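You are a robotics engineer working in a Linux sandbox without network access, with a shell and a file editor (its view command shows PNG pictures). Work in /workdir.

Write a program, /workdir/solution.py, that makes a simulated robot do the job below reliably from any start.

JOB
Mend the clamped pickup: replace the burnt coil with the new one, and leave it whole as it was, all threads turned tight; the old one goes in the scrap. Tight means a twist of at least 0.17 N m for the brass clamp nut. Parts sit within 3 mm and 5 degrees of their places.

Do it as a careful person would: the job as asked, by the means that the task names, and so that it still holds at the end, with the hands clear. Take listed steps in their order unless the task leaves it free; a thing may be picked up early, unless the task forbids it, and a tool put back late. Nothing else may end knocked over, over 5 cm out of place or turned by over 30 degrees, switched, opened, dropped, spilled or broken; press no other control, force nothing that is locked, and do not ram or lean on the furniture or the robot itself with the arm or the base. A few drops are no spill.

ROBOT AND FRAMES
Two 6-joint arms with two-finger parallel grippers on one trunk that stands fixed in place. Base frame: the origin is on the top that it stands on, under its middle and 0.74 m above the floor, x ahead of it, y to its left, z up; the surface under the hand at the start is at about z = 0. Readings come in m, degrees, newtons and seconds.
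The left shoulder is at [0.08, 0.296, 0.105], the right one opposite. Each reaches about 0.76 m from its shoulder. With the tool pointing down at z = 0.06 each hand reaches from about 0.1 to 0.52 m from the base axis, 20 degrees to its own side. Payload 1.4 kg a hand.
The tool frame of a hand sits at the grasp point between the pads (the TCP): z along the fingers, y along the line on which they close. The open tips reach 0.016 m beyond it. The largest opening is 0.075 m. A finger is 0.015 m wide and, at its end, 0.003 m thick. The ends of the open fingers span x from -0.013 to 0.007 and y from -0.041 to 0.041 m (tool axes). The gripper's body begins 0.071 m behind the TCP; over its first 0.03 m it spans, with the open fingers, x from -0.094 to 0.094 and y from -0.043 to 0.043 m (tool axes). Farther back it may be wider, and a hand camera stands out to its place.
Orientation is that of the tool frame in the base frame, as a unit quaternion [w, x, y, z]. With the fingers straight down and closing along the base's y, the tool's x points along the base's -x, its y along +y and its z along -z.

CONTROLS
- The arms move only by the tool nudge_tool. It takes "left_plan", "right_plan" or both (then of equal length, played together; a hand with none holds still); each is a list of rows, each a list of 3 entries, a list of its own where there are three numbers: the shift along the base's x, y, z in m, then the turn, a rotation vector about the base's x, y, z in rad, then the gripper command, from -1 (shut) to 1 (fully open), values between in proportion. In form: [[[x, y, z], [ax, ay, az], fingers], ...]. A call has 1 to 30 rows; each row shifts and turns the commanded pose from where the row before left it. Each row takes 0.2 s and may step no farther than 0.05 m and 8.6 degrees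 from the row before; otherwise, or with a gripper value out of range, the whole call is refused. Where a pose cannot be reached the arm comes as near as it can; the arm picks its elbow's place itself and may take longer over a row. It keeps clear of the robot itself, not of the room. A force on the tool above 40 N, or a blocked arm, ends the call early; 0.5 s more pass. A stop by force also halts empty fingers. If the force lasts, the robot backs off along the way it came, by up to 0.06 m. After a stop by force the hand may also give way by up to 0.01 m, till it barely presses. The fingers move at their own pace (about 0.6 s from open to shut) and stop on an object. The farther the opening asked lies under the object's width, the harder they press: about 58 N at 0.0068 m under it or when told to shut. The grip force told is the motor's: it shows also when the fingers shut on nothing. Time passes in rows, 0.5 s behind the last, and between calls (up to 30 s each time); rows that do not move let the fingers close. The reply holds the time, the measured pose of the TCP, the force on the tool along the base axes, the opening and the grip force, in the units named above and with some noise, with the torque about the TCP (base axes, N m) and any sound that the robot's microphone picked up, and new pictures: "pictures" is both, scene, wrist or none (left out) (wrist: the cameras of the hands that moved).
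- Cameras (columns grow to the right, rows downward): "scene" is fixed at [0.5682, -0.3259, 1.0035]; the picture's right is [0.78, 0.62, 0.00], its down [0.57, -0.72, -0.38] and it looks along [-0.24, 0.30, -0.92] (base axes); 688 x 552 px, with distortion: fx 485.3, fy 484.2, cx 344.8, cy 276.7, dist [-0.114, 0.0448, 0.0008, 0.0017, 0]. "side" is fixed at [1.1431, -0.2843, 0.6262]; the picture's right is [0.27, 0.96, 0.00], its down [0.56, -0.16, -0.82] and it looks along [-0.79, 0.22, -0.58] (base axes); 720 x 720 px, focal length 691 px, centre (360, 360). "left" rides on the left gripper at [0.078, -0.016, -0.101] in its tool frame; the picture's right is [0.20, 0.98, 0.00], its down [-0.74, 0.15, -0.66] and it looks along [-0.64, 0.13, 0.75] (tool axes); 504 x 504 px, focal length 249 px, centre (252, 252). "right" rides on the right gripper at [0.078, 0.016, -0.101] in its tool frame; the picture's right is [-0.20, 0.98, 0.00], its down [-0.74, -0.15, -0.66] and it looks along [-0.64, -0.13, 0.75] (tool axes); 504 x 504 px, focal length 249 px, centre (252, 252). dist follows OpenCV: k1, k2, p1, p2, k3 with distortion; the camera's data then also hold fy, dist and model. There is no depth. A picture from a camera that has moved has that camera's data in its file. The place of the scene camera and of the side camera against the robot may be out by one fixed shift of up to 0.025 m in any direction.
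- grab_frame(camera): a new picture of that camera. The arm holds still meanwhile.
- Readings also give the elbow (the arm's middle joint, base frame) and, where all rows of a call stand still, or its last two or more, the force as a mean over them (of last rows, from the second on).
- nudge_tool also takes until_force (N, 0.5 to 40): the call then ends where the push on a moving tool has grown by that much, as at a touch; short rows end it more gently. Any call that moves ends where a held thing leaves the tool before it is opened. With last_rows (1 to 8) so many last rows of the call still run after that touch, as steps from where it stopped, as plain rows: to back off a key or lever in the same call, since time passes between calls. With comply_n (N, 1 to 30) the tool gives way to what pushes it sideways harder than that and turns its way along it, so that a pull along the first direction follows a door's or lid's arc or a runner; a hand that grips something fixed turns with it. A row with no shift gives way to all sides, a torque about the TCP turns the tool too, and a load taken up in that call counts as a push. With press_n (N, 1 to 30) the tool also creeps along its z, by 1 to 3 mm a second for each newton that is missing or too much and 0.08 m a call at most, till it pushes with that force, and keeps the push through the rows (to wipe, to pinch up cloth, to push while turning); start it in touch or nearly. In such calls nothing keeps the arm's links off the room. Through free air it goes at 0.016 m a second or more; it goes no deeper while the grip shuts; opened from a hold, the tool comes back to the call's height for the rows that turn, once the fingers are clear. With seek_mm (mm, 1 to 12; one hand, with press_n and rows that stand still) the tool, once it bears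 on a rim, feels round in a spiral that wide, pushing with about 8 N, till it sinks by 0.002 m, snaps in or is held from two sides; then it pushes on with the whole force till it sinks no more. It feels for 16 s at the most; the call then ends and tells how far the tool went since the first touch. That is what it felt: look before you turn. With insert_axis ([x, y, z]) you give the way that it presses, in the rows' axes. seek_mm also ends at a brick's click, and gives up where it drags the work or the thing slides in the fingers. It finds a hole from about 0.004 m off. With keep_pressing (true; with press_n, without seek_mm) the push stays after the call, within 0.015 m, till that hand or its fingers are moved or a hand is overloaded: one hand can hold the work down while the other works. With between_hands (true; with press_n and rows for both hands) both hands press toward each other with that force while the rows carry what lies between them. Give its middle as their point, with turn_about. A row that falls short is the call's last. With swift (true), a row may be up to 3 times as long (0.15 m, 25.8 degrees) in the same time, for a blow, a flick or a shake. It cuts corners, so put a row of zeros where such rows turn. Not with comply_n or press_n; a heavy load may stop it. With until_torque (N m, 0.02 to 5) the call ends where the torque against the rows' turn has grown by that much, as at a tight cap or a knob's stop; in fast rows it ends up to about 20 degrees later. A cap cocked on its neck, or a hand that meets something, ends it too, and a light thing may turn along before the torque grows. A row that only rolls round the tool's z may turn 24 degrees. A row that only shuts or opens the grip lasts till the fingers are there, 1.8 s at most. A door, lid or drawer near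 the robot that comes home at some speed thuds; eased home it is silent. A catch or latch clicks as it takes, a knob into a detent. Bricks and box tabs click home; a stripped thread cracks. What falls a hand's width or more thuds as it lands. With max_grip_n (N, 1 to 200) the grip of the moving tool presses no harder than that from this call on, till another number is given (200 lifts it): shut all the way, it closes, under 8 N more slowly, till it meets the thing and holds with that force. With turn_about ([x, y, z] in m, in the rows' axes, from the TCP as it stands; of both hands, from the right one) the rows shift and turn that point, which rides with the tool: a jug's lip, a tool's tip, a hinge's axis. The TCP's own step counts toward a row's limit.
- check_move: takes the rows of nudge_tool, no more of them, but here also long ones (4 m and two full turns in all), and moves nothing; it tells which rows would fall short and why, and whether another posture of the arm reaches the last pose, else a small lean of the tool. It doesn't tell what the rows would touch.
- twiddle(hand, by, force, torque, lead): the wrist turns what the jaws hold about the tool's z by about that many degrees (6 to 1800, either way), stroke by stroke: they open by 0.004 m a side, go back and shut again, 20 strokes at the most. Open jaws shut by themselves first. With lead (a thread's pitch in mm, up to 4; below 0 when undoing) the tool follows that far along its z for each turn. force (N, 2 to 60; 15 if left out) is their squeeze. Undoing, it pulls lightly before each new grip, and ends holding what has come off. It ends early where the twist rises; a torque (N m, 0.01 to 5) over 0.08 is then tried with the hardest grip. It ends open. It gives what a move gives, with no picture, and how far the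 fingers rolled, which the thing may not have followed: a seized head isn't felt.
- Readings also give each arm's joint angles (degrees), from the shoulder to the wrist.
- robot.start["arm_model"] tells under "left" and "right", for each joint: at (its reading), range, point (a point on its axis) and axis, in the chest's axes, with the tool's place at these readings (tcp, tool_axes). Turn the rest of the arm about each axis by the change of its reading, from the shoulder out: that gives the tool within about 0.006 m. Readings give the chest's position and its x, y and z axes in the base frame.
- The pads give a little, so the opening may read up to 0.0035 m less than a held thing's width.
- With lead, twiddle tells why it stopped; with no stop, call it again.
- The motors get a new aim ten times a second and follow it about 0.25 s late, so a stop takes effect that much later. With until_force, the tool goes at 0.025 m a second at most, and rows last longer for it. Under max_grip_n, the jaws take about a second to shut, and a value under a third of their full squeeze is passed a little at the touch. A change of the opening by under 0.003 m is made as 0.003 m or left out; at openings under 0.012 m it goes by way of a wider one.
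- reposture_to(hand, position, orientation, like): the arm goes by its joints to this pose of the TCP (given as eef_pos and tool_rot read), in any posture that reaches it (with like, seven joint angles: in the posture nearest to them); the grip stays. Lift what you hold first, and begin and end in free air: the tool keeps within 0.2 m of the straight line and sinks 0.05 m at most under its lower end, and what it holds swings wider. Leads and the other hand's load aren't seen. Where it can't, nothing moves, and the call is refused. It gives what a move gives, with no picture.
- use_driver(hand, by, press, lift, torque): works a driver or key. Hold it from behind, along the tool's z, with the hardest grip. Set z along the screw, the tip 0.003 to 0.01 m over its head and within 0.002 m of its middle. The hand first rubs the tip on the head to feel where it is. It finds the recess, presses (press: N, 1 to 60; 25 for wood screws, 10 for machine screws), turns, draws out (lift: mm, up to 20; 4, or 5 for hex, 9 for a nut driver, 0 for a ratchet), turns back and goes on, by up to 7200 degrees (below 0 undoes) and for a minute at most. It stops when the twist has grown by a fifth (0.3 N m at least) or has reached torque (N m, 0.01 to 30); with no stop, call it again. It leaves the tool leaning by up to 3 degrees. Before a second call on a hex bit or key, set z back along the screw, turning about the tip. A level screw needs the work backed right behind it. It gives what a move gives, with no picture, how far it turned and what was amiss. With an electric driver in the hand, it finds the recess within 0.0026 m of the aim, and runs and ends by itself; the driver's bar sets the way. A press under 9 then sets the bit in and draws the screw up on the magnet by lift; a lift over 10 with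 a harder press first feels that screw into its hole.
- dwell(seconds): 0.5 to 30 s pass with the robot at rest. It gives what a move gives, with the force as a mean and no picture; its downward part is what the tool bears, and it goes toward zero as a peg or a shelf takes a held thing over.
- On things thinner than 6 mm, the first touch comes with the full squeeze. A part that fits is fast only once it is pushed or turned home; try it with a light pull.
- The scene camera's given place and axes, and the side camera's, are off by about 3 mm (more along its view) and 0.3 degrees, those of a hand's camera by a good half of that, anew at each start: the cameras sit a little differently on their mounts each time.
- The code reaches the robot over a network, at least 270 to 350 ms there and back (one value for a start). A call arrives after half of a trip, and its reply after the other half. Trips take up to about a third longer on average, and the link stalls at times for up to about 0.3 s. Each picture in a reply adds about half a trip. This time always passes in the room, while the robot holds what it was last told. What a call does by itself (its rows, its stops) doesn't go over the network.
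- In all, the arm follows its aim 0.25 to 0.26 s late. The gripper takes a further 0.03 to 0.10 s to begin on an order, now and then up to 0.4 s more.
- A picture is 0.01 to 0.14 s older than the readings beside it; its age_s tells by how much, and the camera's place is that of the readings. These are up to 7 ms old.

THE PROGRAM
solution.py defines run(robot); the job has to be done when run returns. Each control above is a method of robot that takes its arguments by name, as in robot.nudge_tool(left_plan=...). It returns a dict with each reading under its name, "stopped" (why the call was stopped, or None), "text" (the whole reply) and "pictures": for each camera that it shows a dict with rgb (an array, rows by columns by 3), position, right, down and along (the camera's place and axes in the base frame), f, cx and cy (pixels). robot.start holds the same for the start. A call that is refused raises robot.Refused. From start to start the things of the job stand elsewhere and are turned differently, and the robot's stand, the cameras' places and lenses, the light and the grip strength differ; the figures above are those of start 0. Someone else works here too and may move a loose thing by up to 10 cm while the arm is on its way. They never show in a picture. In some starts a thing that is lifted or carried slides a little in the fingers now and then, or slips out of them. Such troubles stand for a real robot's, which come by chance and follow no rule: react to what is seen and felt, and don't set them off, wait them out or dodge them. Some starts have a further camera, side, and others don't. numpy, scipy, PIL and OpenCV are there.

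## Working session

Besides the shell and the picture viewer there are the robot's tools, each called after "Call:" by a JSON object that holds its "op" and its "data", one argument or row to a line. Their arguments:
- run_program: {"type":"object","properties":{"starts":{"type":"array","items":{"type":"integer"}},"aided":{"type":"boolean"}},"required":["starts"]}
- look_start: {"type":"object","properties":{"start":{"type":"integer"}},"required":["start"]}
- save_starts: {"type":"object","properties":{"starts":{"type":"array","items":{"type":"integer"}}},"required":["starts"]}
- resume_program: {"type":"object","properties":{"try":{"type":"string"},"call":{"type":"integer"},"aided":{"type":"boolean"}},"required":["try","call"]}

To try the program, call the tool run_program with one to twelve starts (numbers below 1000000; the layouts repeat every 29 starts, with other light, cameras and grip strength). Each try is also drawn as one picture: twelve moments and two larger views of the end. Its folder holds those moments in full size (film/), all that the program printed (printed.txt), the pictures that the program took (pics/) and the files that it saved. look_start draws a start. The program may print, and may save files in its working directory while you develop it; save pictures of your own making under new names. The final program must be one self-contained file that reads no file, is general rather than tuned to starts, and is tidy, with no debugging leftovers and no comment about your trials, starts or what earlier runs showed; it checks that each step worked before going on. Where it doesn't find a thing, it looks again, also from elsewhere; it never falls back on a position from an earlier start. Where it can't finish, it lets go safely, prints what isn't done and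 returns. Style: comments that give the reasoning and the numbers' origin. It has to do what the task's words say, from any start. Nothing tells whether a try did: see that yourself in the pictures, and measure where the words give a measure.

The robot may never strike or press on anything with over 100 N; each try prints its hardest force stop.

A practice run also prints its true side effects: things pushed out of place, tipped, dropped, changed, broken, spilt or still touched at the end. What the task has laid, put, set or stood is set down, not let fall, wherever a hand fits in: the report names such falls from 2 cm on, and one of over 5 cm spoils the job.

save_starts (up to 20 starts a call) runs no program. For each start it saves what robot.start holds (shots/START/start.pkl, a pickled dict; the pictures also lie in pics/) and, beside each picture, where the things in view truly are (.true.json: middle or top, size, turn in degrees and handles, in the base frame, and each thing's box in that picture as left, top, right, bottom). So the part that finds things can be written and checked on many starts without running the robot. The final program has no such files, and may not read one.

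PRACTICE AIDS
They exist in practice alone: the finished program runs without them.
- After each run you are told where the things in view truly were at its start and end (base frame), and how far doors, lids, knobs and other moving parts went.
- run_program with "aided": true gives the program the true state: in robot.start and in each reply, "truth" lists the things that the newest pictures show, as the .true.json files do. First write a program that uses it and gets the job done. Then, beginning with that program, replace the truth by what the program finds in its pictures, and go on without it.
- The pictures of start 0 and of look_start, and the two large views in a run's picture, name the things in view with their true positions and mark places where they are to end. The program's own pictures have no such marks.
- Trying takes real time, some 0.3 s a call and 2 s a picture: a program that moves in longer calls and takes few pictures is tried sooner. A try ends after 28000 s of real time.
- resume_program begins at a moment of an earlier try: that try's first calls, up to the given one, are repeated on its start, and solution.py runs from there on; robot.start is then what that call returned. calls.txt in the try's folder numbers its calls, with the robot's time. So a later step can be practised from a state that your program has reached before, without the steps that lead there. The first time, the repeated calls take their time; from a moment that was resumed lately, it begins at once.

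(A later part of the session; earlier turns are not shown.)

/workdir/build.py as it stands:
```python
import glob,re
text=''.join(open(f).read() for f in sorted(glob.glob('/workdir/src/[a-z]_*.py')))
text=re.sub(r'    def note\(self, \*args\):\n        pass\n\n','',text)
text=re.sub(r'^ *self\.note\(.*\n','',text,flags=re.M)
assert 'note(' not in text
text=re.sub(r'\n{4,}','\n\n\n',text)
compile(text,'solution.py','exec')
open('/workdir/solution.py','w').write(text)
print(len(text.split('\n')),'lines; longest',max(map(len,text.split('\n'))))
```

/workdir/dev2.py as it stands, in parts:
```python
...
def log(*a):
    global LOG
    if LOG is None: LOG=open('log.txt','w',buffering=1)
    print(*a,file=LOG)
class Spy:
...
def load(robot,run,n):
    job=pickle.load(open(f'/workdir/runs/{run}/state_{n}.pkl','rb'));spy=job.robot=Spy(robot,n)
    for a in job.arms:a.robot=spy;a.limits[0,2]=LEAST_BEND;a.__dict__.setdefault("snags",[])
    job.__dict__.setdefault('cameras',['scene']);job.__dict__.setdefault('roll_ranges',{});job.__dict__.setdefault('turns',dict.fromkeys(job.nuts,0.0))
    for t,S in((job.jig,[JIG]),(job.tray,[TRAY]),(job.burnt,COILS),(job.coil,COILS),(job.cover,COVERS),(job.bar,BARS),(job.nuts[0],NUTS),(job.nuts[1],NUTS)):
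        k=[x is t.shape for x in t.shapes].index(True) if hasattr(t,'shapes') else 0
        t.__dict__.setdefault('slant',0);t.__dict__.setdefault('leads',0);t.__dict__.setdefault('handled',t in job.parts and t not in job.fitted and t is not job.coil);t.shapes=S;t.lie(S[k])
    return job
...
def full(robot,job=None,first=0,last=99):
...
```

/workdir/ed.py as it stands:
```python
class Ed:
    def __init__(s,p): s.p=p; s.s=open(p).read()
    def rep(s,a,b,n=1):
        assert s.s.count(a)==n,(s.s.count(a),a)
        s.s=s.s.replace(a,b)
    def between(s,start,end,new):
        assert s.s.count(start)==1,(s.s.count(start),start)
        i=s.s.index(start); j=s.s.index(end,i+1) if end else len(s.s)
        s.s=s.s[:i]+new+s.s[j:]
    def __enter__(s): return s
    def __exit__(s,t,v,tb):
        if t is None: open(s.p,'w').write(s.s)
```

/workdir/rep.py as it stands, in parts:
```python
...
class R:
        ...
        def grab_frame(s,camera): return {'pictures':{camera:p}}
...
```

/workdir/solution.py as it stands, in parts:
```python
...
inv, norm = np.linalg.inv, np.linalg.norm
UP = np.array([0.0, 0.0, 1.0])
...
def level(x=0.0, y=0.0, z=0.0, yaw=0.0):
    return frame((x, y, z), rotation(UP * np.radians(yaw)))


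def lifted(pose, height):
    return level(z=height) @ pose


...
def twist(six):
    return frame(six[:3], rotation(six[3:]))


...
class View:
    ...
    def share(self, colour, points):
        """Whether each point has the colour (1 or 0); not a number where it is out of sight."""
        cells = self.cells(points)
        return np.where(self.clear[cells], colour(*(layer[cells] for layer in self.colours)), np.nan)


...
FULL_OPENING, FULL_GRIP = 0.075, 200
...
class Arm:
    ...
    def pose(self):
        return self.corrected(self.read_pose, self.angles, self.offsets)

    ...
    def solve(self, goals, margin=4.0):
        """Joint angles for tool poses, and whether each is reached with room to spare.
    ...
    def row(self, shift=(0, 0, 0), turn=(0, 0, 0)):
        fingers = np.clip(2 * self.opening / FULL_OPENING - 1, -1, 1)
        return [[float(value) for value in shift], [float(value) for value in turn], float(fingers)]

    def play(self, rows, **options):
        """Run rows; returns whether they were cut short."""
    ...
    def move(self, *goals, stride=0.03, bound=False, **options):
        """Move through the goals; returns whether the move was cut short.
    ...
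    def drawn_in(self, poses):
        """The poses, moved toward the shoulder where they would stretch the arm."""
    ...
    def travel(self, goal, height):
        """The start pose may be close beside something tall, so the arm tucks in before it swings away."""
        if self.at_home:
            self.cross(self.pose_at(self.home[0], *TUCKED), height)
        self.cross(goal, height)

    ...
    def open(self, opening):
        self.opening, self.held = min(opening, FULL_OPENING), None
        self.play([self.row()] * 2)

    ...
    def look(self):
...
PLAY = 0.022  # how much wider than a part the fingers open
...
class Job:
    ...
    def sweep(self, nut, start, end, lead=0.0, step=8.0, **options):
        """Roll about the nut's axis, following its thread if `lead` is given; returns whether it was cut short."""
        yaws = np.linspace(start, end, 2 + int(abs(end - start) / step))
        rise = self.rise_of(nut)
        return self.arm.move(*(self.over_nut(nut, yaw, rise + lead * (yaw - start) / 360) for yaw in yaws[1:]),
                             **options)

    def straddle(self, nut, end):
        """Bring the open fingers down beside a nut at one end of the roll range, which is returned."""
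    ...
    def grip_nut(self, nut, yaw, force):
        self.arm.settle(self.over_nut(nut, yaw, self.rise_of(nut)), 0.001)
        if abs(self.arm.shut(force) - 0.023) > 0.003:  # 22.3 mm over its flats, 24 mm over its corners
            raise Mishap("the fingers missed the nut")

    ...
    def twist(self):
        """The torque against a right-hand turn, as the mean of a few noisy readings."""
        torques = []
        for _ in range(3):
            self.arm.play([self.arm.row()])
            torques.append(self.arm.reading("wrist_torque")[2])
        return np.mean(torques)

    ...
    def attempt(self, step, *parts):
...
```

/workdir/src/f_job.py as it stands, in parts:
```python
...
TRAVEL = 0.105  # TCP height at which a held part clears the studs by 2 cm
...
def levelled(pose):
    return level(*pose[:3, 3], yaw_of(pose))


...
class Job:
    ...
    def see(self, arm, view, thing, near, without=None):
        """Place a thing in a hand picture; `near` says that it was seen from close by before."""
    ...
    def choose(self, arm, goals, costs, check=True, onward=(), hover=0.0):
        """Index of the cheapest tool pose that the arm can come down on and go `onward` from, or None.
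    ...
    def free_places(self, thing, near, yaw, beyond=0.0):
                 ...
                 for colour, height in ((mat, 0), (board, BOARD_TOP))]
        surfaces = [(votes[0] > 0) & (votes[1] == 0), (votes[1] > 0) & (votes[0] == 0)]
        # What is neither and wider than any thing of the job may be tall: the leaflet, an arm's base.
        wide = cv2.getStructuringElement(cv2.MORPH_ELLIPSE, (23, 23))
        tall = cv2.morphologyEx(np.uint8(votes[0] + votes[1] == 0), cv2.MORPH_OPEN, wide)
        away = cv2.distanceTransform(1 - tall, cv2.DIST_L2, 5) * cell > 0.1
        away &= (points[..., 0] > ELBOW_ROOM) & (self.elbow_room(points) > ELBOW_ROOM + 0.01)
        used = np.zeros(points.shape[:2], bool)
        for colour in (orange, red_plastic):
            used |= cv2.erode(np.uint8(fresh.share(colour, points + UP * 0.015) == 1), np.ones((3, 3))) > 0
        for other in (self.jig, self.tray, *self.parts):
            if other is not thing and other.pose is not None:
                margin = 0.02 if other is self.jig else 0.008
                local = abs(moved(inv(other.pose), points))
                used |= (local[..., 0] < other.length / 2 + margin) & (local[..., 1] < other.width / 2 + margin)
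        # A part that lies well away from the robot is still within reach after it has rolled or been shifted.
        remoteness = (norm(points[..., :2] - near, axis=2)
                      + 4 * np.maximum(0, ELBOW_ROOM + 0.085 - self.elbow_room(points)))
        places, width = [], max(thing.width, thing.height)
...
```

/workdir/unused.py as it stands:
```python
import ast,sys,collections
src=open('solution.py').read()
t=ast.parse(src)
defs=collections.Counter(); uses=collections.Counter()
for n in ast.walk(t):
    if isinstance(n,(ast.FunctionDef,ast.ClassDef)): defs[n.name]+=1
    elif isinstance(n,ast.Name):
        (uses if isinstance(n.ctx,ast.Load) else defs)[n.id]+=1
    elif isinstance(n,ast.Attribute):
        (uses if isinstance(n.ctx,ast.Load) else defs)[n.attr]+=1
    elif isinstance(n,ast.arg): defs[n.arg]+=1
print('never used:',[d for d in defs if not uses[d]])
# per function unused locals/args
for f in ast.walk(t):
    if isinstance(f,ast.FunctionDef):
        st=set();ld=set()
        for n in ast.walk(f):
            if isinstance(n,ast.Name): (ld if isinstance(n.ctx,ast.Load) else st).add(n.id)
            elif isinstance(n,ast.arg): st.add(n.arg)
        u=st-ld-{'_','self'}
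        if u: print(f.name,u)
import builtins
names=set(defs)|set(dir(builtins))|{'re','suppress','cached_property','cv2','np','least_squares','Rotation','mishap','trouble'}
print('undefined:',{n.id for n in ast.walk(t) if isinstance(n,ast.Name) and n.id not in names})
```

View /workdir/m262.png

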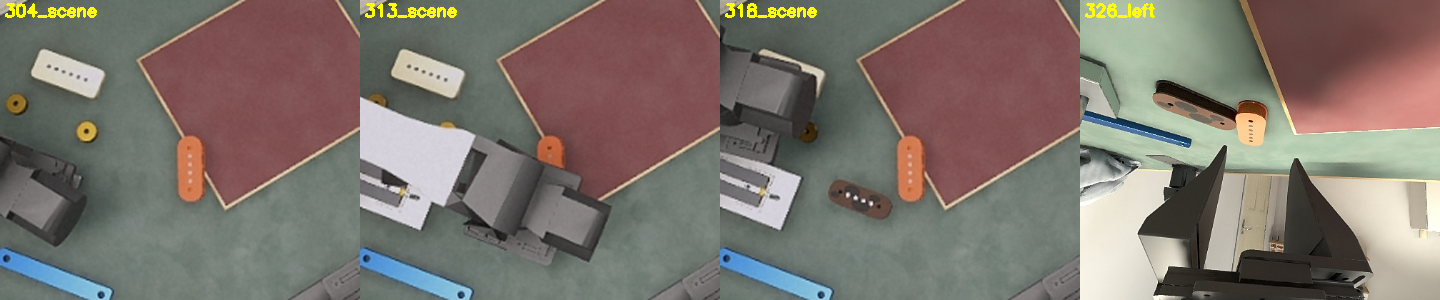

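```bash
cd /workdir && python3 - <<'E'
from ed import Ed
with Ed('src/f_job.py') as e:
    e.rep('''        for colour in (orange, red_plastic):
            used |= cv2.erode(np.uint8(fresh.share(colour, points + UP * 0.015) == 1), np.ones((3, 3))) > 0
''','''        for colour in (orange, red_plastic):  # the new coil and the tray, rid of specks and with 1 cm more all round
            core = cv2.erode(np.uint8(fresh.share(colour, points + UP * 0.015) == 1), np.ones((3, 3)))
            used |= cv2.dilate(core, cv2.getStructuringElement(cv2.MORPH_ELLIPSE, (7, 7))) > 0
''')
E
cat > stub_crowd.py <<'E'
import sys;sys.path.insert(0,'/workdir')
from dev2 import *
_pick=Job.pick_place
def pick(job,arm,taker,tools):
    if arm.held is not job.burnt or getattr(job,'crowded',0): return _pick(job,arm,taker,tools)
    job.crowded=1;job.robot.grab_frame(camera='scene');T={t['name']:t for t in job.robot.truth}
    c=START['new coil'];J=START['potting jig'];d=job.jig.pose[:2,3]-J['centre'][:2]
    C=level(*(np.array(c['centre'][:2])+d),c['foot_top_z'][0],c['yaw'])
    arm.travel(*arm.drawn_in([lifted(min((C@level(yaw=y)@inv(arm.grasp) for y in(0,180)),key=lambda g:abs(arm.solve([g])[0][0,5]))@level(x=-0.05),0.07)]),TRAVEL)
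    job.coil.pose=C;job.see(arm,arm.look(),job.coil,False);C=levelled(job.coil.pose);job.coil.pose=None
    S=[C@level(y=s*0.058,yaw=y) for s in(1,-1) for y in(90,-90)]
    k=job.choose(arm,[p@tools[0] for p in S],np.array([norm(p[:2,3]-B) for p in S])*100);log('CROWD',k,C[:3,3]*1000)
    return S[k]
Job.pick_place=pick
def run(robot):
    global START,B
    START={t['name']:t for t in robot.start['truth']};B=np.array(START['coil board']['centre'][:2])
    if START['new coil']['centre'][2]<0.01: B=np.array(START['new coil']['centre'][:2])*2-B
    full(robot,last=6)
E
cp stub_crowd.py solution.py
```

```text
(no output)
```

Call:
{"op": "run_program", "data": {
  "starts": [265,263,252],
  "aided": true
}}

```text
start 265: the program ran to its end; ended at 799 s after 357 calls; force stops 0; side effects: none; picture: runs/067_start265/film.png
truly, at the start (base frame, m): potting jig middle [0.285, 0.254, 0.033], turned -128.0 degrees; magnet plate middle [0.285, 0.254, 0.028], turned -128.0 degrees; new coil middle [0.286, 0.097, 0.007], turned -127.0 degrees; cream pickup cover middle [0.285, 0.254, 0.034], turned -128.0 degrees; blue clamp bar middle [0.285, 0.254, 0.048], turned -128.0 degrees; brass clamp nut middle [0.323, 0.303, 0.059], turned -128.0 degrees; brass clamp nut middle [0.247, 0.205, 0.059], turned -128.0 degrees; scrap top [0.355, -0.381, 0.004], turned -88.0 degrees; scrap tray middle [0.355, -0.381, 0.013], turned -88.0 degrees; coil board middle [0.298, -0.135, 0.005], turned -81.0 degrees; blue cloth middle [0.366, 0.543, 0.019], its own corners [[0.316, 0.53, 0.001], [0.378, 0.455, 0.001], [0.385, 0.476, 0.063], [0.406, 0.681, 0.001]], 24% lying open; pickup leaflet middle [0.604, 0.051, 0.133], turned -83.0 degrees; grey t-shirt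 middle [0.115, 0.556, 0.041], its own corners (two of the hem, then the upper outer ends) [[-0.021, 0.6, 0.002], [0.115, 0.574, 0.001], [0.029, 0.479, 0.003], [0.045, 0.635, 0.001]], the middle of its top edge [0.254, 0.547, 0.009], 13% lying open
truly, at the end (base frame, m): potting jig middle [0.285, 0.254, 0.033], turned -128.0 degrees; magnet plate middle [0.285, 0.254, 0.028], turned -128.0 degrees; new coil middle [0.286, 0.254, 0.032], turned 52.0 degrees; cream pickup cover middle [0.281, 0.404, 0.009], turned -128.0 degrees; blue clamp bar middle [0.385, 0.241, 0.005], turned -128.0 degrees; brass clamp nut middle [0.371, 0.36, 0.006], turned 109.0 degrees; brass clamp nut middle [0.221, 0.123, 0.006], turned 80.0 degrees; burnt coil middle [0.242, 0.137, 0.013], turned 135.0 degrees; scrap top [0.355, -0.381, 0.004], turned -88.0 degrees; scrap tray middle [0.355, -0.381, 0.013], turned -88.0 degrees; coil board middle [0.298, -0.135, 0.005], turned -81.0 degrees; blue cloth middle [0.366, 0.543, 0.019], its own corners [[0.316, 0.53, 0.001], [0.378, 0.455, 0.001], [0.385, 0.476, 0.063], [0.406, 0.681, 0.001]], 24% lying open; pickup leaflet middle [0.604, 0.051, 0.133], turned -83.0 degrees; grey t-shirt middle [0.115, 0.556, 0.041], its own corners (two of the hem, then the upper outer ends) [[-0.021, 0.6, 0.002], [0.115, 0.574, 0.001], [0.029, 0.479, 0.003], [0.045, 0.635, 0.001]], the middle of its top edge [0.254, 0.547, 0.009], 13% lying open
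done

start 263: the program ran to its end; ended at 790 s after 346 calls; force stops 0; side effects: none; picture: runs/067_start263/film.png
truly, at the start (base frame, m): potting jig middle [0.302, 0.216, 0.033], turned -119.0 degrees; magnet plate middle [0.302, 0.216, 0.028], turned -119.0 degrees; new coil middle [0.243, 0.061, 0.016], turned 139.0 degrees; cream pickup cover middle [0.302, 0.216, 0.034], turned -119.0 degrees; blue clamp bar middle [0.302, 0.216, 0.048], turned -119.0 degrees; brass clamp nut middle [0.332, 0.27, 0.059], turned -119.0 degrees; brass clamp nut middle [0.272, 0.162, 0.059], turned -119.0 degrees; scrap top [0.369, -0.284, 0.004], turned -115.0 degrees; scrap tray middle [0.369, -0.284, 0.013], turned -115.0 degrees; pickup leaflet middle [0.609, 0.078, 0.133], turned -85.0 degrees; coil board middle [0.294, -0.022, 0.005], turned -89.0 degrees; blue cloth middle [0.366, 0.643, 0.019], its own corners [[0.316, 0.63, 0.001], [0.378, 0.555, 0.001], [0.385, 0.576, 0.063], [0.406, 0.781, 0.001]], 24% lying open
truly, at the end (base frame, m): potting jig middle [0.302, 0.216, 0.033], turned -119.0 degrees; magnet plate middle [0.302, 0.215, 0.028], turned -119.0 degrees; new coil middle [0.302, 0.215, 0.032], turned -119.0 degrees; cream pickup cover middle [0.434, 0.328, 0.009], turned -119.0 degrees; blue clamp bar middle [0.298, 0.359, 0.005], turned -141.0 degrees; brass clamp nut middle [0.358, 0.343, 0.006], turned 101.0 degrees; brass clamp nut middle [0.371, 0.149, 0.006], turned 119.0 degrees; burnt coil middle [0.206, 0.016, 0.016], turned 49.0 degrees; scrap top [0.369, -0.284, 0.004], turned -115.0 degrees; scrap tray middle [0.369, -0.284, 0.013], turned -115.0 degrees; pickup leaflet middle [0.609, 0.078, 0.133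], turned -85.0 degrees; coil board middle [0.294, -0.022, 0.005], turned -89.0 degrees; blue cloth middle [0.366, 0.643, 0.019], its own corners [[0.316, 0.63, 0.001], [0.378, 0.555, 0.001], [0.385, 0.576, 0.063], [0.406, 0.781, 0.001]], 24% lying open
Trying again: the clamp bar slipped out of the fingers.
done

start 252: the program ran to its end; ended at 890 s after 503 calls; force stops 0; side effects: none; picture: runs/067_start252/film.png
truly, at the start (base frame, m): potting jig middle [0.175, 0.21, 0.033], turned -84.0 degrees; magnet plate middle [0.175, 0.21, 0.028], turned -84.0 degrees; new coil middle [0.277, 0.145, 0.007], turned 4.0 degrees; cream pickup cover middle [0.175, 0.21, 0.034], turned -84.0 degrees; blue clamp bar middle [0.175, 0.21, 0.048], turned -84.0 degrees; brass clamp nut middle [0.169, 0.272, 0.059], turned -84.0 degrees; brass clamp nut middle [0.181, 0.149, 0.059], turned -84.0 degrees; scrap top [0.376, -0.296, 0.004], turned -90.0 degrees; scrap tray middle [0.376, -0.296, 0.013], turned -90.0 degrees; pickup leaflet middle [0.626, 0.151, 0.133], turned -97.0 degrees; coil board middle [0.302, -0.042, 0.005], turned -93.0 degrees; blue cloth middle [0.366, 0.643, 0.019], its own corners [[0.316, 0.63, 0.001], [0.378, 0.555, 0.001], [0.385, 0.576, 0.063], [0.406, 0.781, 0.001]], 24% lying open
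truly, at the end (base frame, m): potting jig middle [0.182, 0.214, 0.033], turned -91.0 degrees; magnet plate middle [0.183, 0.213, 0.028], turned -91.0 degrees; new coil middle [0.182, 0.213, 0.032], turned -91.0 degrees; cream pickup cover middle [0.246, 0.031, 0.018], turned -90.0 degrees; blue clamp bar middle [0.338, 0.254, 0.005], turned -69.0 degrees; brass clamp nut middle [0.278, 0.269, 0.006], turned -79.0 degrees; brass clamp nut middle [0.171, 0.078, 0.006], turned 150.0 degrees; burnt coil middle [0.274, 0.202, 0.007], turned -85.0 degrees; scrap top [0.376, -0.296, 0.004], turned -90.0 degrees; scrap tray middle [0.376, -0.296, 0.013], turned -90.0 degrees; pickup leaflet middle [0.626, 0.151, 0.133], turned -97.0 degrees; coil board middle [0.303, -0.042, 0.005], turned -93.0 degrees; blue cloth middle [0.366, 0.643, 0.019], its own corners [[0.316, 0.63, 0.001], [0.378, 0.555, 0.001], [0.385, 0.576, 0.063], [0.406, 0.781, 0.001]], 24% lying open
done
```

```bash
cd /workdir && python3 build.py; for s in 265 263 252; do echo == $s; sed -n '/CROWD/,/bring_over/p' runs/067_start$s/log.txt | grep -E "CROWD|see new coil|drag|MISHAP|shut" | sed -E 's/ M=\[[^]]*\]//; s/ j7=.*lead=/ lead=/' | cut -c1-170; done
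```

```text
1875 lines; longest 120
== 265
CROWD 2 [275.1  93.8   1.2]
   [280] see new coil 1.20 at [273.8  95.8   3.3] yaw 52.9 tilt 0.1
[282] drag_clear<clasp<take t=691.7 l p=[283.5  86.5  64. ] F=[1.7, -1.3, 0.5] w=0.007 lead=[-0.4 -0.4  0.3]
[283] settle<drag_clear<clasp t=693.2 l p=[282.6  87.   39.2] F=[0.2, -0.3, 0.9] w=0.0 lead=[-0.4 -1.3 -0.1]
[284] drag_clear<clasp<take t=697.2 l p=[298.1  74.1  31. ] F=[-3.4, 2.4, 4.1] w=0.0 lead=[ 5.4 -9.5  8.1]
[285] drag_clear<clasp<take t=698.6 l p=[303.6  67.2  77.7] F=[0.1, -1.5, -1.1] w=0.0 lead=[-0.3 -2.3 11.5]
[286] open<drag_clear<clasp t=700.3 l p=[304.   66.9  77.8] F=[0.5, 0.0, -1.3] w=0.0525 lead=[-0.7 -2.  11.4]
   [287] see new coil 1.19 at [287.9  84.3   2.3] yaw 54.3 tilt 0.9
   [291] see new coil 1.20 at [287.   85.7   2.8] yaw 54.2 tilt 0.3
[296] shut<clasp<take t=714.2 l p=[290.4  72.2  22.6] F=[-0.7, 0.4, 0.4] w=0.0292 lead=[-0.1 -0.1 11.2]
   [307] see new coil 1.17 at [344.4  74.1   3.5] yaw 76.3 tilt 0.1
   [311] see new coil 1.16 at [346.2  74.2   3.1] yaw 76.7 tilt 0.2
   [315] see new coil 1.17 at [346.2  74.5   2.4] yaw 76.8 tilt 0.5
[318] shut<clasp<take t=743.1 l p=[355.2  67.1  19.8] F=[0.8, -1.0, 1.7] w=0.0292 lead=[ 0.1 -0.   0.1]
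== 263
CROWD 0 [232.3  61.2  11. ]
   [287] see new coil 1.17 at [233.8  61.    9.4] yaw 139.5 tilt 0.7
[289] drag_clear<clasp<take t=705.1 l p=[238.3  48.9  69.1] F=[-2.7, 2.8, -0.7] w=0.0126 lead=[-0.6  0.7 -0.7]
[290] settle<drag_clear<clasp t=706.5 l p=[238.   51.6  45.9] F=[0.5, 1.3, 0.9] w=0.0 lead=[-0.1 -0.1 -2.1]
[291] drag_clear<clasp<take t=710.8 l p=[257.3  67.8  39.7] F=[-2.4, 1.4, 5.4] w=0.0 lead=[ 7.6 -0.7  4. ]
[292] drag_clear<clasp<take t=712.3 l p=[263.3  66.3  86.4] F=[1.9, -1.3, 0.4] w=0.0 lead=[1.2 1.2 7.4]
[293] open<drag_clear<clasp t=713.9 l p=[263.9  67.2  87.6] F=[-1.2, 1.8, -0.7] w=0.0519 lead=[0.6 0.3 6.2]
   [294] see new coil 1.19 at [239.4  68.4  10.7] yaw 140.1 tilt 0.7
   [297] see new coil 1.19 at [239.7  68.4  11.3] yaw 140.4 tilt 0.3
[299] shut<clasp<take t=722.7 l p=[245.   63.7  38.7] F=[0.0, -0.4, 0.7] w=0.0297 lead=[ 0.4 -0.1  5.8]
   [309] see new coil 1.19 at [316.1  60.9  11.2] yaw 140.8 tilt 0.4
   [313] see new coil 1.20 at [315.8  60.8  10.8] yaw 140.5 tilt 0.2
   [316] see new coil 1.18 at [315.6  60.5  10.4] yaw 140.6 tilt 0.4
[318] shut<clasp<take t=747.3 l p=[322.   51.8  28.4] F=[0.6, -0.2, 2.0] w=0.0291 lead=[ 1.2 -0.7 -0. ]
== 252
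CROWD 0 [286.6 145.2   0.4]
   [448] see new coil 1.17 at [285.2 145.1   0.7] yaw 3.8 tilt 0.3
   [451] see new coil 1.18 at [284.9 144.9   1. ] yaw 3.9 tilt 0.1
[453] shut<clasp<take t=819.2 l p=[273.4 146.2  27.2] F=[-2.3, 1.7, 3.0] w=0.0299 lead=[ 2.5 -1.9 -2.3]
   [463] see new coil 1.17 at [388.7 133.2   1.6] yaw 3.8 tilt 0.2
   [467] see new coil 1.18 at [389.7 132.4   1.2] yaw 4.0 tilt 0.3
   [470] see new coil 1.19 at [390.2 133.3   0.7] yaw 4.2 tilt 0.2
[472] shut<clasp<take t=844.2 l p=[379.4 134.5  19.2] F=[0.9, -1.0, 1.4] w=0.0293 lead=[-0.4 -0.3 -0.1]
```

```bash
cd /workdir && python3 build.py && python3 unused.py | tail -n 1 && head -n 3 solution.py && cp solution.py sol_068.py
```

```text
1875 lines; longest 120
undefined: set()
"""Replace the burnt coil of the clamped pickup."""

import re
```

Call:
{"op": "run_program", "data": {
  "starts": [270,271,272,273,274,275,276,277,278,279],
  "aided": false
}}

```text
start 270: the program ran to its end; ended at 1948 s after 1016 calls; force stops 0; side effects: none; picture: runs/068_start270/film.png
truly, at the start (base frame, m): potting jig middle [0.192, 0.206, 0.033], turned -78.0 degrees; magnet plate middle [0.192, 0.206, 0.028], turned -78.0 degrees; new coil middle [0.167, -0.127, 0.016], turned 126.0 degrees; cream pickup cover middle [0.192, 0.206, 0.034], turned -78.0 degrees; blue clamp bar middle [0.192, 0.206, 0.048], turned -78.0 degrees; brass clamp nut middle [0.179, 0.267, 0.059], turned -78.0 degrees; brass clamp nut middle [0.205, 0.146, 0.059], turned -78.0 degrees; scrap top [0.39, -0.318, 0.004], turned -70.0 degrees; scrap tray middle [0.39, -0.318, 0.013], turned -70.0 degrees; pickup leaflet middle [0.57, 0.03, 0.133], turned -79.0 degrees; coil board middle [0.239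, -0.05, 0.005], turned -86.0 degrees; blue cloth middle [0.316, 0.593, 0.019], its own corners [[0.266, 0.58, 0.001], [0.328, 0.505, 0.001], [0.335, 0.526, 0.063], [0.356, 0.731, 0.001]], 24% lying open
truly, at the end (base frame, m): potting jig middle [0.201, 0.211, 0.033], turned -85.0 degrees; magnet plate middle [0.201, 0.211, 0.028], turned -85.0 degrees; new coil middle [0.201, 0.211, 0.031], turned 95.0 degrees; cream pickup cover middle [0.202, 0.21, 0.034], turned -85.0 degrees; blue clamp bar middle [0.202, 0.21, 0.047], turned -85.0 degrees; brass clamp nut middle [0.195, 0.273, 0.058], turned -57.0 degrees; brass clamp nut middle [0.207, 0.149, 0.058], turned -26.0 degrees; burnt coil middle [0.394, -0.318, 0.011], turned 116.0 degrees; scrap top [0.391, -0.317, 0.004], turned -70.0 degrees; scrap tray middle [0.391, -0.317, 0.013], turned -70.0 degrees; pickup leaflet middle [0.57, 0.03, 0.133], turned -79.0 degrees; coil board middle [0.239, -0.05, 0.005], turned -86.0 degrees; blue cloth middle [0.316, 0.593, 0.019], its own corners [[0.266, 0.58, 0.001], [0.328, 0.505, 0.001], [0.335, 0.526, 0.063], [0.356, 0.731, 0.001]], 24% lying open
The pickup is mended, and the burnt coil is in the scrap.

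start 271: the program ran to its end; ended at 1669 s after 830 calls; force stops 0; side effects: none; picture: runs/068_start271/film.png
truly, at the start (base frame, m): potting jig middle [0.204, 0.176, 0.033], turned -124.0 degrees; magnet plate middle [0.204, 0.176, 0.028], turned -124.0 degrees; new coil middle [0.257, -0.134, 0.016], turned 178.0 degrees; cream pickup cover middle [0.204, 0.176, 0.034], turned -124.0 degrees; blue clamp bar middle [0.204, 0.176, 0.048], turned -124.0 degrees; brass clamp nut middle [0.239, 0.227, 0.059], turned -124.0 degrees; brass clamp nut middle [0.17, 0.125, 0.059], turned -124.0 degrees; scrap top [0.405, -0.354, 0.004], turned -90.0 degrees; scrap tray middle [0.405, -0.354, 0.013], turned -90.0 degrees; coil board middle [0.302, -0.1, 0.005], turned -102.0 degrees; blue cloth middle [0.366, 0.543, 0.019], its own corners [[0.316, 0.53, 0.001], [0.378, 0.455, 0.001], [0.385, 0.476, 0.063], [0.406, 0.681, 0.001]], 24% lying open; pickup leaflet middle [0.611, 0.092, 0.133], turned -83.0 degrees; grey t-shirt middle [0.115, 0.556, 0.041], its own corners (two of the hem, then the upper outer ends) [[-0.021, 0.6, 0.002], [0.115, 0.574, 0.001], [0.029, 0.479, 0.003], [0.045, 0.635, 0.001]], the middle of its top edge [0.254, 0.547, 0.009], 13% lying open
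truly, at the end (base frame, m): potting jig middle [0.203, 0.177, 0.033], turned -123.0 degrees; magnet plate middle [0.203, 0.177, 0.028], turned -123.0 degrees; cream pickup cover middle [0.203, 0.177, 0.034], turned -123.0 degrees; blue clamp bar middle [0.203, 0.176, 0.047], turned -123.0 degrees; brass clamp nut middle [0.237, 0.229, 0.058], turned -121.0 degrees; brass clamp nut middle [0.169, 0.125, 0.058], turned -149.0 degrees; burnt coil middle [0.403, -0.355, 0.011], turned 97.0 degrees; scrap top [0.405, -0.354, 0.004], turned -91.0 degrees; scrap tray middle [0.405, -0.354, 0.013], turned -91.0 degrees; coil board middle [0.302, -0.1, 0.005], turned -102.0 degrees; blue cloth middle [0.366, 0.543, 0.019], its own corners [[0.316, 0.53, 0.001], [0.378, 0.455, 0.001], [0.385, 0.476, 0.063], [0.406, 0.681, 0.001]], 24% lying open; pickup leaflet middle [0.611, 0.092, 0.133], turned -83.0 degrees; grey t-shirt middle [0.115, 0.556, 0.041], its own corners (two of the hem, then the upper outer ends) [[-0.021, 0.6, 0.002], [0.115, 0.574, 0.001], [0.029, 0.479, 0.003], [0.045, 0.635, 0.001]], the middle of its top edge [0.254, 0.547, 0.009], 13% lying open
Trying again: the clamp nut slipped out of the fingers.
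The pickup is mended, and the burnt coil is in the scrap.

start 272: the simulator could not run this start; take another

start 273: the program ran to its end; ended at 1952 s after 999 calls; force stops 0; side effects: none; picture: runs/068_start273/film.png
truly, at the start (base frame, m): potting jig middle [0.313, 0.27, 0.033], turned -112.0 degrees; magnet plate middle [0.313, 0.27, 0.028], turned -112.0 degrees; new coil middle [0.29, 0.109, 0.013], turned 15.0 degrees; cream pickup cover middle [0.313, 0.27, 0.034], turned -112.0 degrees; blue clamp bar middle [0.313, 0.27, 0.048], turned -112.0 degrees; brass clamp nut middle [0.336, 0.328, 0.059], turned -112.0 degrees; brass clamp nut middle [0.29, 0.213, 0.059], turned -112.0 degrees; scrap top [0.417, -0.264, 0.004], turned -89.0 degrees; scrap tray middle [0.417, -0.264, 0.013], turned -89.0 degrees; pickup leaflet middle [0.62, 0.077, 0.133], turned -97.0 degrees; coil board middle [0.295, -0.03, 0.005], turned -90.0 degrees; blue cloth middle [0.366, 0.643, 0.019], its own corners [[0.316, 0.63, 0.001], [0.378, 0.555, 0.001], [0.385, 0.576, 0.063], [0.406, 0.781, 0.001]], 24% lying open
truly, at the end (base frame, m): potting jig middle [0.313, 0.27, 0.033], turned -112.0 degrees; magnet plate middle [0.313, 0.27, 0.028], turned -112.0 degrees; new coil middle [0.313, 0.27, 0.031], turned 68.0 degrees; cream pickup cover middle [0.312, 0.271, 0.034], turned -112.0 degrees; blue clamp bar middle [0.314, 0.271, 0.047], turned -112.0 degrees; brass clamp nut middle [0.336, 0.328, 0.058], turned -109.0 degrees; brass clamp nut middle [0.29, 0.213, 0.058], turned -74.0 degrees; burnt coil middle [0.414, -0.266, 0.011], turned -100.0 degrees; scrap top [0.414, -0.265, 0.004], turned -89.0 degrees;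 scrap tray middle [0.414, -0.265, 0.013], turned -89.0 degrees; pickup leaflet middle [0.62, 0.077, 0.133], turned -97.0 degrees; coil board middle [0.295, -0.029, 0.005], turned -90.0 degrees; blue cloth middle [0.366, 0.643, 0.019], its own corners [[0.316, 0.63, 0.001], [0.378, 0.555, 0.001], [0.385, 0.576, 0.063], [0.406, 0.781, 0.001]], 24% lying open
The pickup is mended, and the burnt coil is in the scrap.

start 274: the program ran to its end; ended at 1797 s after 869 calls; force stops 0; side effects: none; picture: runs/068_start274/film.png
truly, at the start (base frame, m): potting jig middle [0.237, 0.123, 0.033], turned -130.0 degrees; magnet plate middle [0.237, 0.123, 0.028], turned -130.0 degrees; new coil middle [0.245, -0.166, 0.016], turned 142.0 degrees; cream pickup cover middle [0.237, 0.123, 0.034], turned -130.0 degrees; blue clamp bar middle [0.237, 0.123, 0.048], turned -130.0 degrees; brass clamp nut middle [0.277, 0.171, 0.059], turned -130.0 degrees; brass clamp nut middle [0.198, 0.076, 0.059], turned -130.0 degrees; scrap top [0.411, -0.396, 0.004], turned -100.0 degrees; scrap tray middle [0.411, -0.396, 0.013], turned -100.0 degrees; coil board middle [0.297, -0.15, 0.005], turned -90.0 degrees; blue cloth middle [0.366, 0.543, 0.019], its own corners [[0.316, 0.53, 0.001], [0.378, 0.455, 0.001], [0.385, 0.476, 0.063], [0.406, 0.681, 0.001]], 24% lying open; pickup leaflet middle [0.63, 0.064, 0.133], turned -88.0 degrees; grey t-shirt middle [0.115, 0.556, 0.041], its own corners (two of the hem, then the upper outer ends) [[-0.021, 0.6, 0.002], [0.115, 0.574, 0.001], [0.029, 0.479, 0.003], [0.045, 0.635, 0.001]], the middle of its top edge [0.254, 0.547, 0.009], 13% lying open
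truly, at the end (base frame, m): potting jig middle [0.236, 0.124, 0.033], turned -130.0 degrees; magnet plate middle [0.237, 0.124, 0.028], turned -130.0 degrees; cream pickup cover middle [0.236, 0.124, 0.034], turned -130.0 degrees; blue clamp bar middle [0.237, 0.124, 0.047], turned -130.0 degrees; brass clamp nut middle [0.276, 0.172, 0.058], turned -86.0 degrees; brass clamp nut middle [0.197, 0.077, 0.058], turned -97.0 degrees; burnt coil middle [0.41, -0.396, 0.011], turned 91.0 degrees; scrap top [0.411, -0.396, 0.004], turned -100.0 degrees; scrap tray middle [0.411, -0.396, 0.013], turned -100.0 degrees; coil board middle [0.297, -0.15, 0.005], turned -90.0 degrees; blue cloth middle [0.366, 0.543, 0.019], its own corners [[0.316, 0.53, 0.001], [0.378, 0.455, 0.001], [0.385, 0.476, 0.063], [0.406, 0.681, 0.001]], 24% lying open; pickup leaflet middle [0.63, 0.064, 0.133], turned -88.0 degrees; grey t-shirt middle [0.115, 0.556, 0.041], its own corners (two of the hem, then the upper outer ends) [[-0.021, 0.6, 0.002], [0.115, 0.574, 0.001], [0.029, 0.479, 0.003], [0.045, 0.635, 0.001]], the middle of its top edge [0.254, 0.547, 0.009], 13% lying open
Trying again: the new coil slipped out of the fingers.
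The pickup is mended, and the burnt coil is in the scrap.

start 275: the program ran to its end; ended at 1667 s after 835 calls; force stops 0; side effects: none; picture: runs/068_start275/film.png
truly, at the start (base frame, m): potting jig middle [0.286, 0.309, 0.033], turned -85.0 degrees; magnet plate middle [0.286, 0.309, 0.028], turned -85.0 degrees; new coil middle [0.252, 0.058, 0.016], turned 12.0 degrees; cream pickup cover middle [0.286, 0.309, 0.034], turned -85.0 degrees; blue clamp bar middle [0.286, 0.309, 0.048], turned -85.0 degrees; brass clamp nut middle [0.281, 0.37, 0.059], turned -85.0 degrees; brass clamp nut middle [0.291, 0.247, 0.059], turned -85.0 degrees; scrap top [0.302, -0.204, 0.004], turned -92.0 degrees; scrap tray middle [0.302, -0.204, 0.013], turned -92.0 degrees; pickup leaflet middle [0.568, 0.199, 0.133], turned -78.0 degrees; coil board middle [0.247, 0.042, 0.005], turned -105.0 degrees; blue cloth middle [0.316, 0.693, 0.019], its own corners [[0.266, 0.68, 0.001], [0.328, 0.605, 0.001], [0.335, 0.626, 0.063], [0.356, 0.831, 0.001]], 24% lying open
truly, at the end (base frame, m): potting jig middle [0.286, 0.309, 0.033], turned -85.0 degrees; magnet plate middle [0.285, 0.308, 0.028], turned -85.0 degrees; new coil middle [0.286, 0.308, 0.031], turned -85.0 degrees; cream pickup cover middle [0.286, 0.309, 0.034], turned -85.0 degrees; blue clamp bar middle [0.287, 0.308, 0.047], turned -85.0 degrees; brass clamp nut middle [0.28, 0.37, 0.058], turned -87.0 degrees; brass clamp nut middle [0.291, 0.247, 0.058], turned -43.0 degrees; burnt coil middle [0.307, -0.203, 0.011], turned -95.0 degrees; scrap top [0.304, -0.205, 0.004], turned -92.0 degrees; scrap tray middle [0.304, -0.205, 0.013], turned -92.0 degrees; pickup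 leaflet middle [0.568, 0.199, 0.133], turned -78.0 degrees; coil board middle [0.247, 0.042, 0.005], turned -105.0 degrees; blue cloth middle [0.316, 0.693, 0.019], its own corners [[0.266, 0.68, 0.001], [0.328, 0.605, 0.001], [0.335, 0.626, 0.063], [0.356, 0.831, 0.001]], 24% lying open
The pickup is mended, and the burnt coil is in the scrap.

start 276: the program ran to its end; ended at 1847 s after 903 calls; force stops 0; side effects: none; picture: runs/068_start276/film.png
truly, at the start (base frame, m): potting jig middle [0.304, -0.177, 0.033], turned 48.0 degrees; magnet plate middle [0.304, -0.177, 0.028], turned 48.0 degrees; new coil middle [0.454, 0.004, 0.016], turned 71.0 degrees; cream pickup cover middle [0.304, -0.177, 0.034], turned 48.0 degrees; blue clamp bar middle [0.304, -0.177, 0.048], turned 48.0 degrees; brass clamp nut middle [0.263, -0.223, 0.059], turned 48.0 degrees; brass clamp nut middle [0.346, -0.131, 0.059], turned 48.0 degrees; scrap top [0.782, 0.051, 0.004], turned 4.0 degrees; pickup leaflet middle [0.441, 0.325, 0.133], turned -11.0 degrees; coil board middle [0.53, -0.005, 0.005], turned 0.0 degrees; scrap tray middle [0.782, 0.051, 0.013], turned 4.0 degrees
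truly, at the end (base frame, m): potting jig middle [0.304, -0.177, 0.033], turned 47.0 degrees; magnet plate middle [0.304, -0.177, 0.028], turned 47.0 degrees; new coil middle [0.304, -0.177, 0.031], turned 47.0 degrees; cream pickup cover middle [0.304, -0.177, 0.034], turned 47.0 degrees; blue clamp bar middle [0.304, -0.177, 0.047], turned 47.0 degrees; brass clamp nut middle [0.262, -0.222, 0.058], turned 5.0 degrees; brass clamp nut middle [0.346, -0.131, 0.058], turned 3.0 degrees; burnt coil middle [0.771, 0.044, 0.011], turned 104.0 degrees; scrap top [0.782, 0.051, 0.004], turned 4.0 degrees; pickup leaflet middle [0.441, 0.325, 0.133], turned -11.0 degrees; coil board middle [0.53, -0.005, 0.005], turned 0.0 degrees; scrap tray middle [0.782, 0.051, 0.013], turned 4.0 degrees
Trying again: the clamp bar slipped out of the fingers.
Trying again: the new coil slipped out of the fingers.
Trying again: the burnt coil slipped out of the fingers.
The pickup is mended, and the burnt coil is in the scrap.

start 277: the program ran to its end; ended at 2197 s after 1322 calls; force stops 0; side effects: none; picture: runs/068_start277/film.png
truly, at the start (base frame, m): potting jig middle [0.219, 0.247, 0.033], turned -38.0 degrees; magnet plate middle [0.219, 0.247, 0.028], turned -38.0 degrees; new coil middle [0.229, 0.036, 0.016], turned 35.0 degrees; cream pickup cover middle [0.219, 0.247, 0.034], turned -38.0 degrees; blue clamp bar middle [0.219, 0.247, 0.048], turned -38.0 degrees; brass clamp nut middle [0.17, 0.285, 0.059], turned -38.0 degrees; brass clamp nut middle [0.268, 0.208, 0.059], turned -38.0 degrees; scrap top [0.273, -0.234, 0.004], turned -83.0 degrees; pickup leaflet middle [0.563, 0.205, 0.133], turned -84.0 degrees; scrap tray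 middle [0.273, -0.234, 0.013], turned -83.0 degrees; coil board middle [0.243, 0.0, 0.005], turned -90.0 degrees; blue cloth middle [0.316, 0.693, 0.019], its own corners [[0.266, 0.68, 0.001], [0.328, 0.605, 0.001], [0.335, 0.626, 0.063], [0.356, 0.831, 0.001]], 24% lying open
truly, at the end (base frame, m): potting jig middle [0.23, 0.258, 0.033], turned -51.0 degrees; magnet plate middle [0.229, 0.258, 0.028], turned -51.0 degrees; cream pickup cover middle [0.229, 0.258, 0.034], turned -50.0 degrees; blue clamp bar middle [0.231, 0.258, 0.047], turned -51.0 degrees; brass clamp nut middle [0.191, 0.306, 0.058], turned -42.0 degrees; brass clamp nut middle [0.268, 0.21, 0.058], turned -79.0 degrees; burnt coil middle [0.275, -0.233, 0.011], turned 96.0 degrees; scrap top [0.273, -0.234, 0.004], turned -83.0 degrees; scrap tray middle [0.273, -0.234, 0.013], turned -83.0 degrees; pickup leaflet middle [0.563, 0.205, 0.133], turned -84.0 degrees; coil board middle [0.243, 0.0, 0.005], turned -90.0 degrees; blue cloth middle [0.316, 0.693, 0.019], its own corners [[0.266, 0.68, 0.001], [0.328, 0.605, 0.001], [0.335, 0.626, 0.063], [0.356, 0.831, 0.001]], 24% lying open
Trying again: the clamp nut slipped out of the fingers.
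Trying again: the clamp nut is not where it was.
The pickup is mended, and the burnt coil is in the scrap.

start 278: the program ran to its end; ended at 1669 s after 815 calls; force stops 0; side effects: none; picture: runs/068_start278/film.png
truly, at the start (base frame, m): potting jig middle [0.266, -0.18, 0.033], turned -23.0 degrees; magnet plate middle [0.266, -0.18, 0.028], turned -23.0 degrees; new coil middle [0.403, -0.053, 0.016], turned 124.0 degrees; cream pickup cover middle [0.266, -0.18, 0.034], turned -23.0 degrees; blue clamp bar middle [0.266, -0.18, 0.048], turned -23.0 degrees; brass clamp nut middle [0.209, -0.155, 0.059], turned -23.0 degrees; brass clamp nut middle [0.323, -0.204, 0.059], turned -23.0 degrees; scrap top [0.78, 0.054, 0.004], turned 0.0 degrees; pickup leaflet middle [0.398, 0.34, 0.133], turned -6.0 degrees; coil board middle [0.528, 0.004, 0.005], turned 1.0 degrees; scrap tray middle [0.78, 0.054, 0.013], turned 0.0 degrees
truly, at the end (base frame, m): potting jig middle [0.266, -0.18, 0.033], turned -24.0 degrees; magnet plate middle [0.266, -0.18, 0.028], turned -24.0 degrees; new coil middle [0.266, -0.181, 0.031], turned -24.0 degrees; cream pickup cover middle [0.266, -0.181, 0.034], turned -23.0 degrees; blue clamp bar middle [0.266, -0.18, 0.048], turned -24.0 degrees; brass clamp nut middle [0.209, -0.156, 0.059], turned -173.0 degrees; brass clamp nut middle [0.322, -0.205, 0.059], turned -133.0 degrees; burnt coil middle [0.753, 0.05, 0.011], turned 68.0 degrees; scrap top [0.778, 0.054, 0.004], turned 0.0 degrees; pickup leaflet middle [0.398, 0.34, 0.133], turned -6.0 degrees; coil board middle [0.528, 0.004, 0.005], turned 1.0 degrees; scrap tray middle [0.778, 0.054, 0.013], turned 0.0 degrees
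The pickup is mended, and the burnt coil is in the scrap.

start 279: the program ran to its end; ended at 1579 s after 761 calls; force stops 0; side effects: none; picture: runs/068_start279/film.png
truly, at the start (base frame, m): potting jig middle [0.252, 0.267, 0.033], turned -117.0 degrees; magnet plate middle [0.252, 0.267, 0.028], turned -117.0 degrees; new coil middle [0.232, 0.02, 0.013], turned -146.0 degrees; cream pickup cover middle [0.252, 0.267, 0.034], turned -117.0 degrees; blue clamp bar middle [0.252, 0.267, 0.048], turned -117.0 degrees; brass clamp nut middle [0.28, 0.323, 0.059], turned -117.0 degrees; brass clamp nut middle [0.225, 0.212, 0.059], turned -117.0 degrees; scrap top [0.433, -0.372, 0.004], turned -76.0 degrees; scrap tray middle [0.433, -0.372, 0.013], turned -76.0 degrees; coil board middle [0.298, -0.125, 0.005], turned -92.0 degrees; blue cloth middle [0.366, 0.543, 0.019], its own corners [[0.316, 0.53, 0.001], [0.378, 0.455, 0.001], [0.385, 0.476, 0.063], [0.406, 0.681, 0.001]], 24% lying open; pickup leaflet middle [0.626, 0.034, 0.133], turned -91.0 degrees; grey t-shirt middle [0.115, 0.556, 0.041], its own corners (two of the hem, then the upper outer ends) [[-0.021, 0.6, 0.002], [0.115, 0.574, 0.001], [0.029, 0.479, 0.003], [0.045, 0.635, 0.001]], the middle of its top edge [0.254, 0.547, 0.009], 13% lying open
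truly, at the end (base frame, m): potting jig middle [0.252, 0.268, 0.033], turned -117.0 degrees; magnet plate middle [0.252, 0.267, 0.028], turned -118.0 degrees; cream pickup cover middle [0.252, 0.267, 0.034], turned -118.0 degrees; blue clamp bar middle [0.252, 0.267, 0.047], turned -117.0 degrees; brass clamp nut middle [0.28, 0.323, 0.058], turned -117.0 degrees; brass clamp nut middle [0.223, 0.213, 0.058], turned -64.0 degrees; burnt coil middle [0.432, -0.372, 0.011], turned 111.0 degrees; scrap top [0.433, -0.372, 0.004], turned -76.0 degrees; scrap tray middle [0.433, -0.372, 0.013], turned -76.0 degrees; coil board middle [0.298, -0.125, 0.005], turned -92.0 degrees; blue cloth middle [0.366, 0.543, 0.019], its own corners [[0.316, 0.53, 0.001], [0.378, 0.455, 0.001], [0.385, 0.476, 0.063], [0.406, 0.681, 0.001]], 24% lying open; pickup leaflet middle [0.626, 0.034, 0.133], turned -91.0 degrees; grey t-shirt middle [0.115, 0.556, 0.041], its own corners (two of the hem, then the upper outer ends) [[-0.021, 0.6, 0.002], [0.115, 0.574, 0.001], [0.029, 0.479, 0.003], [0.045, 0.635, 0.001]], the middle of its top edge [0.254, 0.547, 0.009], 13% lying open
The pickup is mended, and the burnt coil is in the scrap.
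```

Call:
{"op": "save_starts", "data": {
  "starts": [278]
}}

```text
shots/278: start.pkl, pics/000_scene.true.json, pics/000_right.true.json, pics/000_left.true.json, pics/000_side.true.json
```

```bash
cd /workdir && ls -la runs/068_start272 runs/051_start243 2>&1 | head -20; tail -n 3 runs/068_start272/calls.txt runs/068_start272/printed.txt 2>&1; for s in 11 40 69 98 127 156 185 214; do ls -d runs/*_start$s 2>/dev/null; done; tail -n 1 runs/068_start278/calls.txt
cat > stub_twist.py <<'E'
import sys;sys.path.insert(0,'/workdir')
from dev2 import *
def run(robot):
    s=os.getcwd().split('start')[-1].split('_')[0]
    first=pickle.load(open(f'/workdir/shots/{s}/start.pkl','rb'))
    spy=Spy(robot);spy.start=first;job=Job(spy)
    for a in job.arms: a.play([a.row()])
    job.attempt(job.survey);arm=job.arm
    def yaws():
        arm.look();return [t['yaw'] for t in spy.truth if 'nut' in t['name']]
    for nut in job.nuts:
        low,high=job.straddle(nut,1);job.grip_nut(nut,high,FULL_GRIP);out=[(round(job.twist(),2),yaws())]
        for yaw in np.arange(high,high-45,-3):
            job.sweep(nut,yaw,yaw-3,bound=True);t=job.twist();out.append((round(t,2),yaws()))
            if t>0.42: break
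        print([(float(a),b) for a,b in out]);arm.open(nut.width+PLAY);arm.move(lifted(arm.pose,0.03))
E
cp stub_twist.py solution.py
```

```text
ls: cannot access 'runs/068_start272': No such file or directory
ls: cannot access 'runs/051_start243': No such file or directory
tail: cannot open 'runs/068_start272/calls.txt' for reading: No such file or directory
tail: cannot open 'runs/068_start272/printed.txt' for reading: No such file or directory
runs/041_start11
runs/022_start69
runs/042_start214
815 1668.7 s nudge_tool
```

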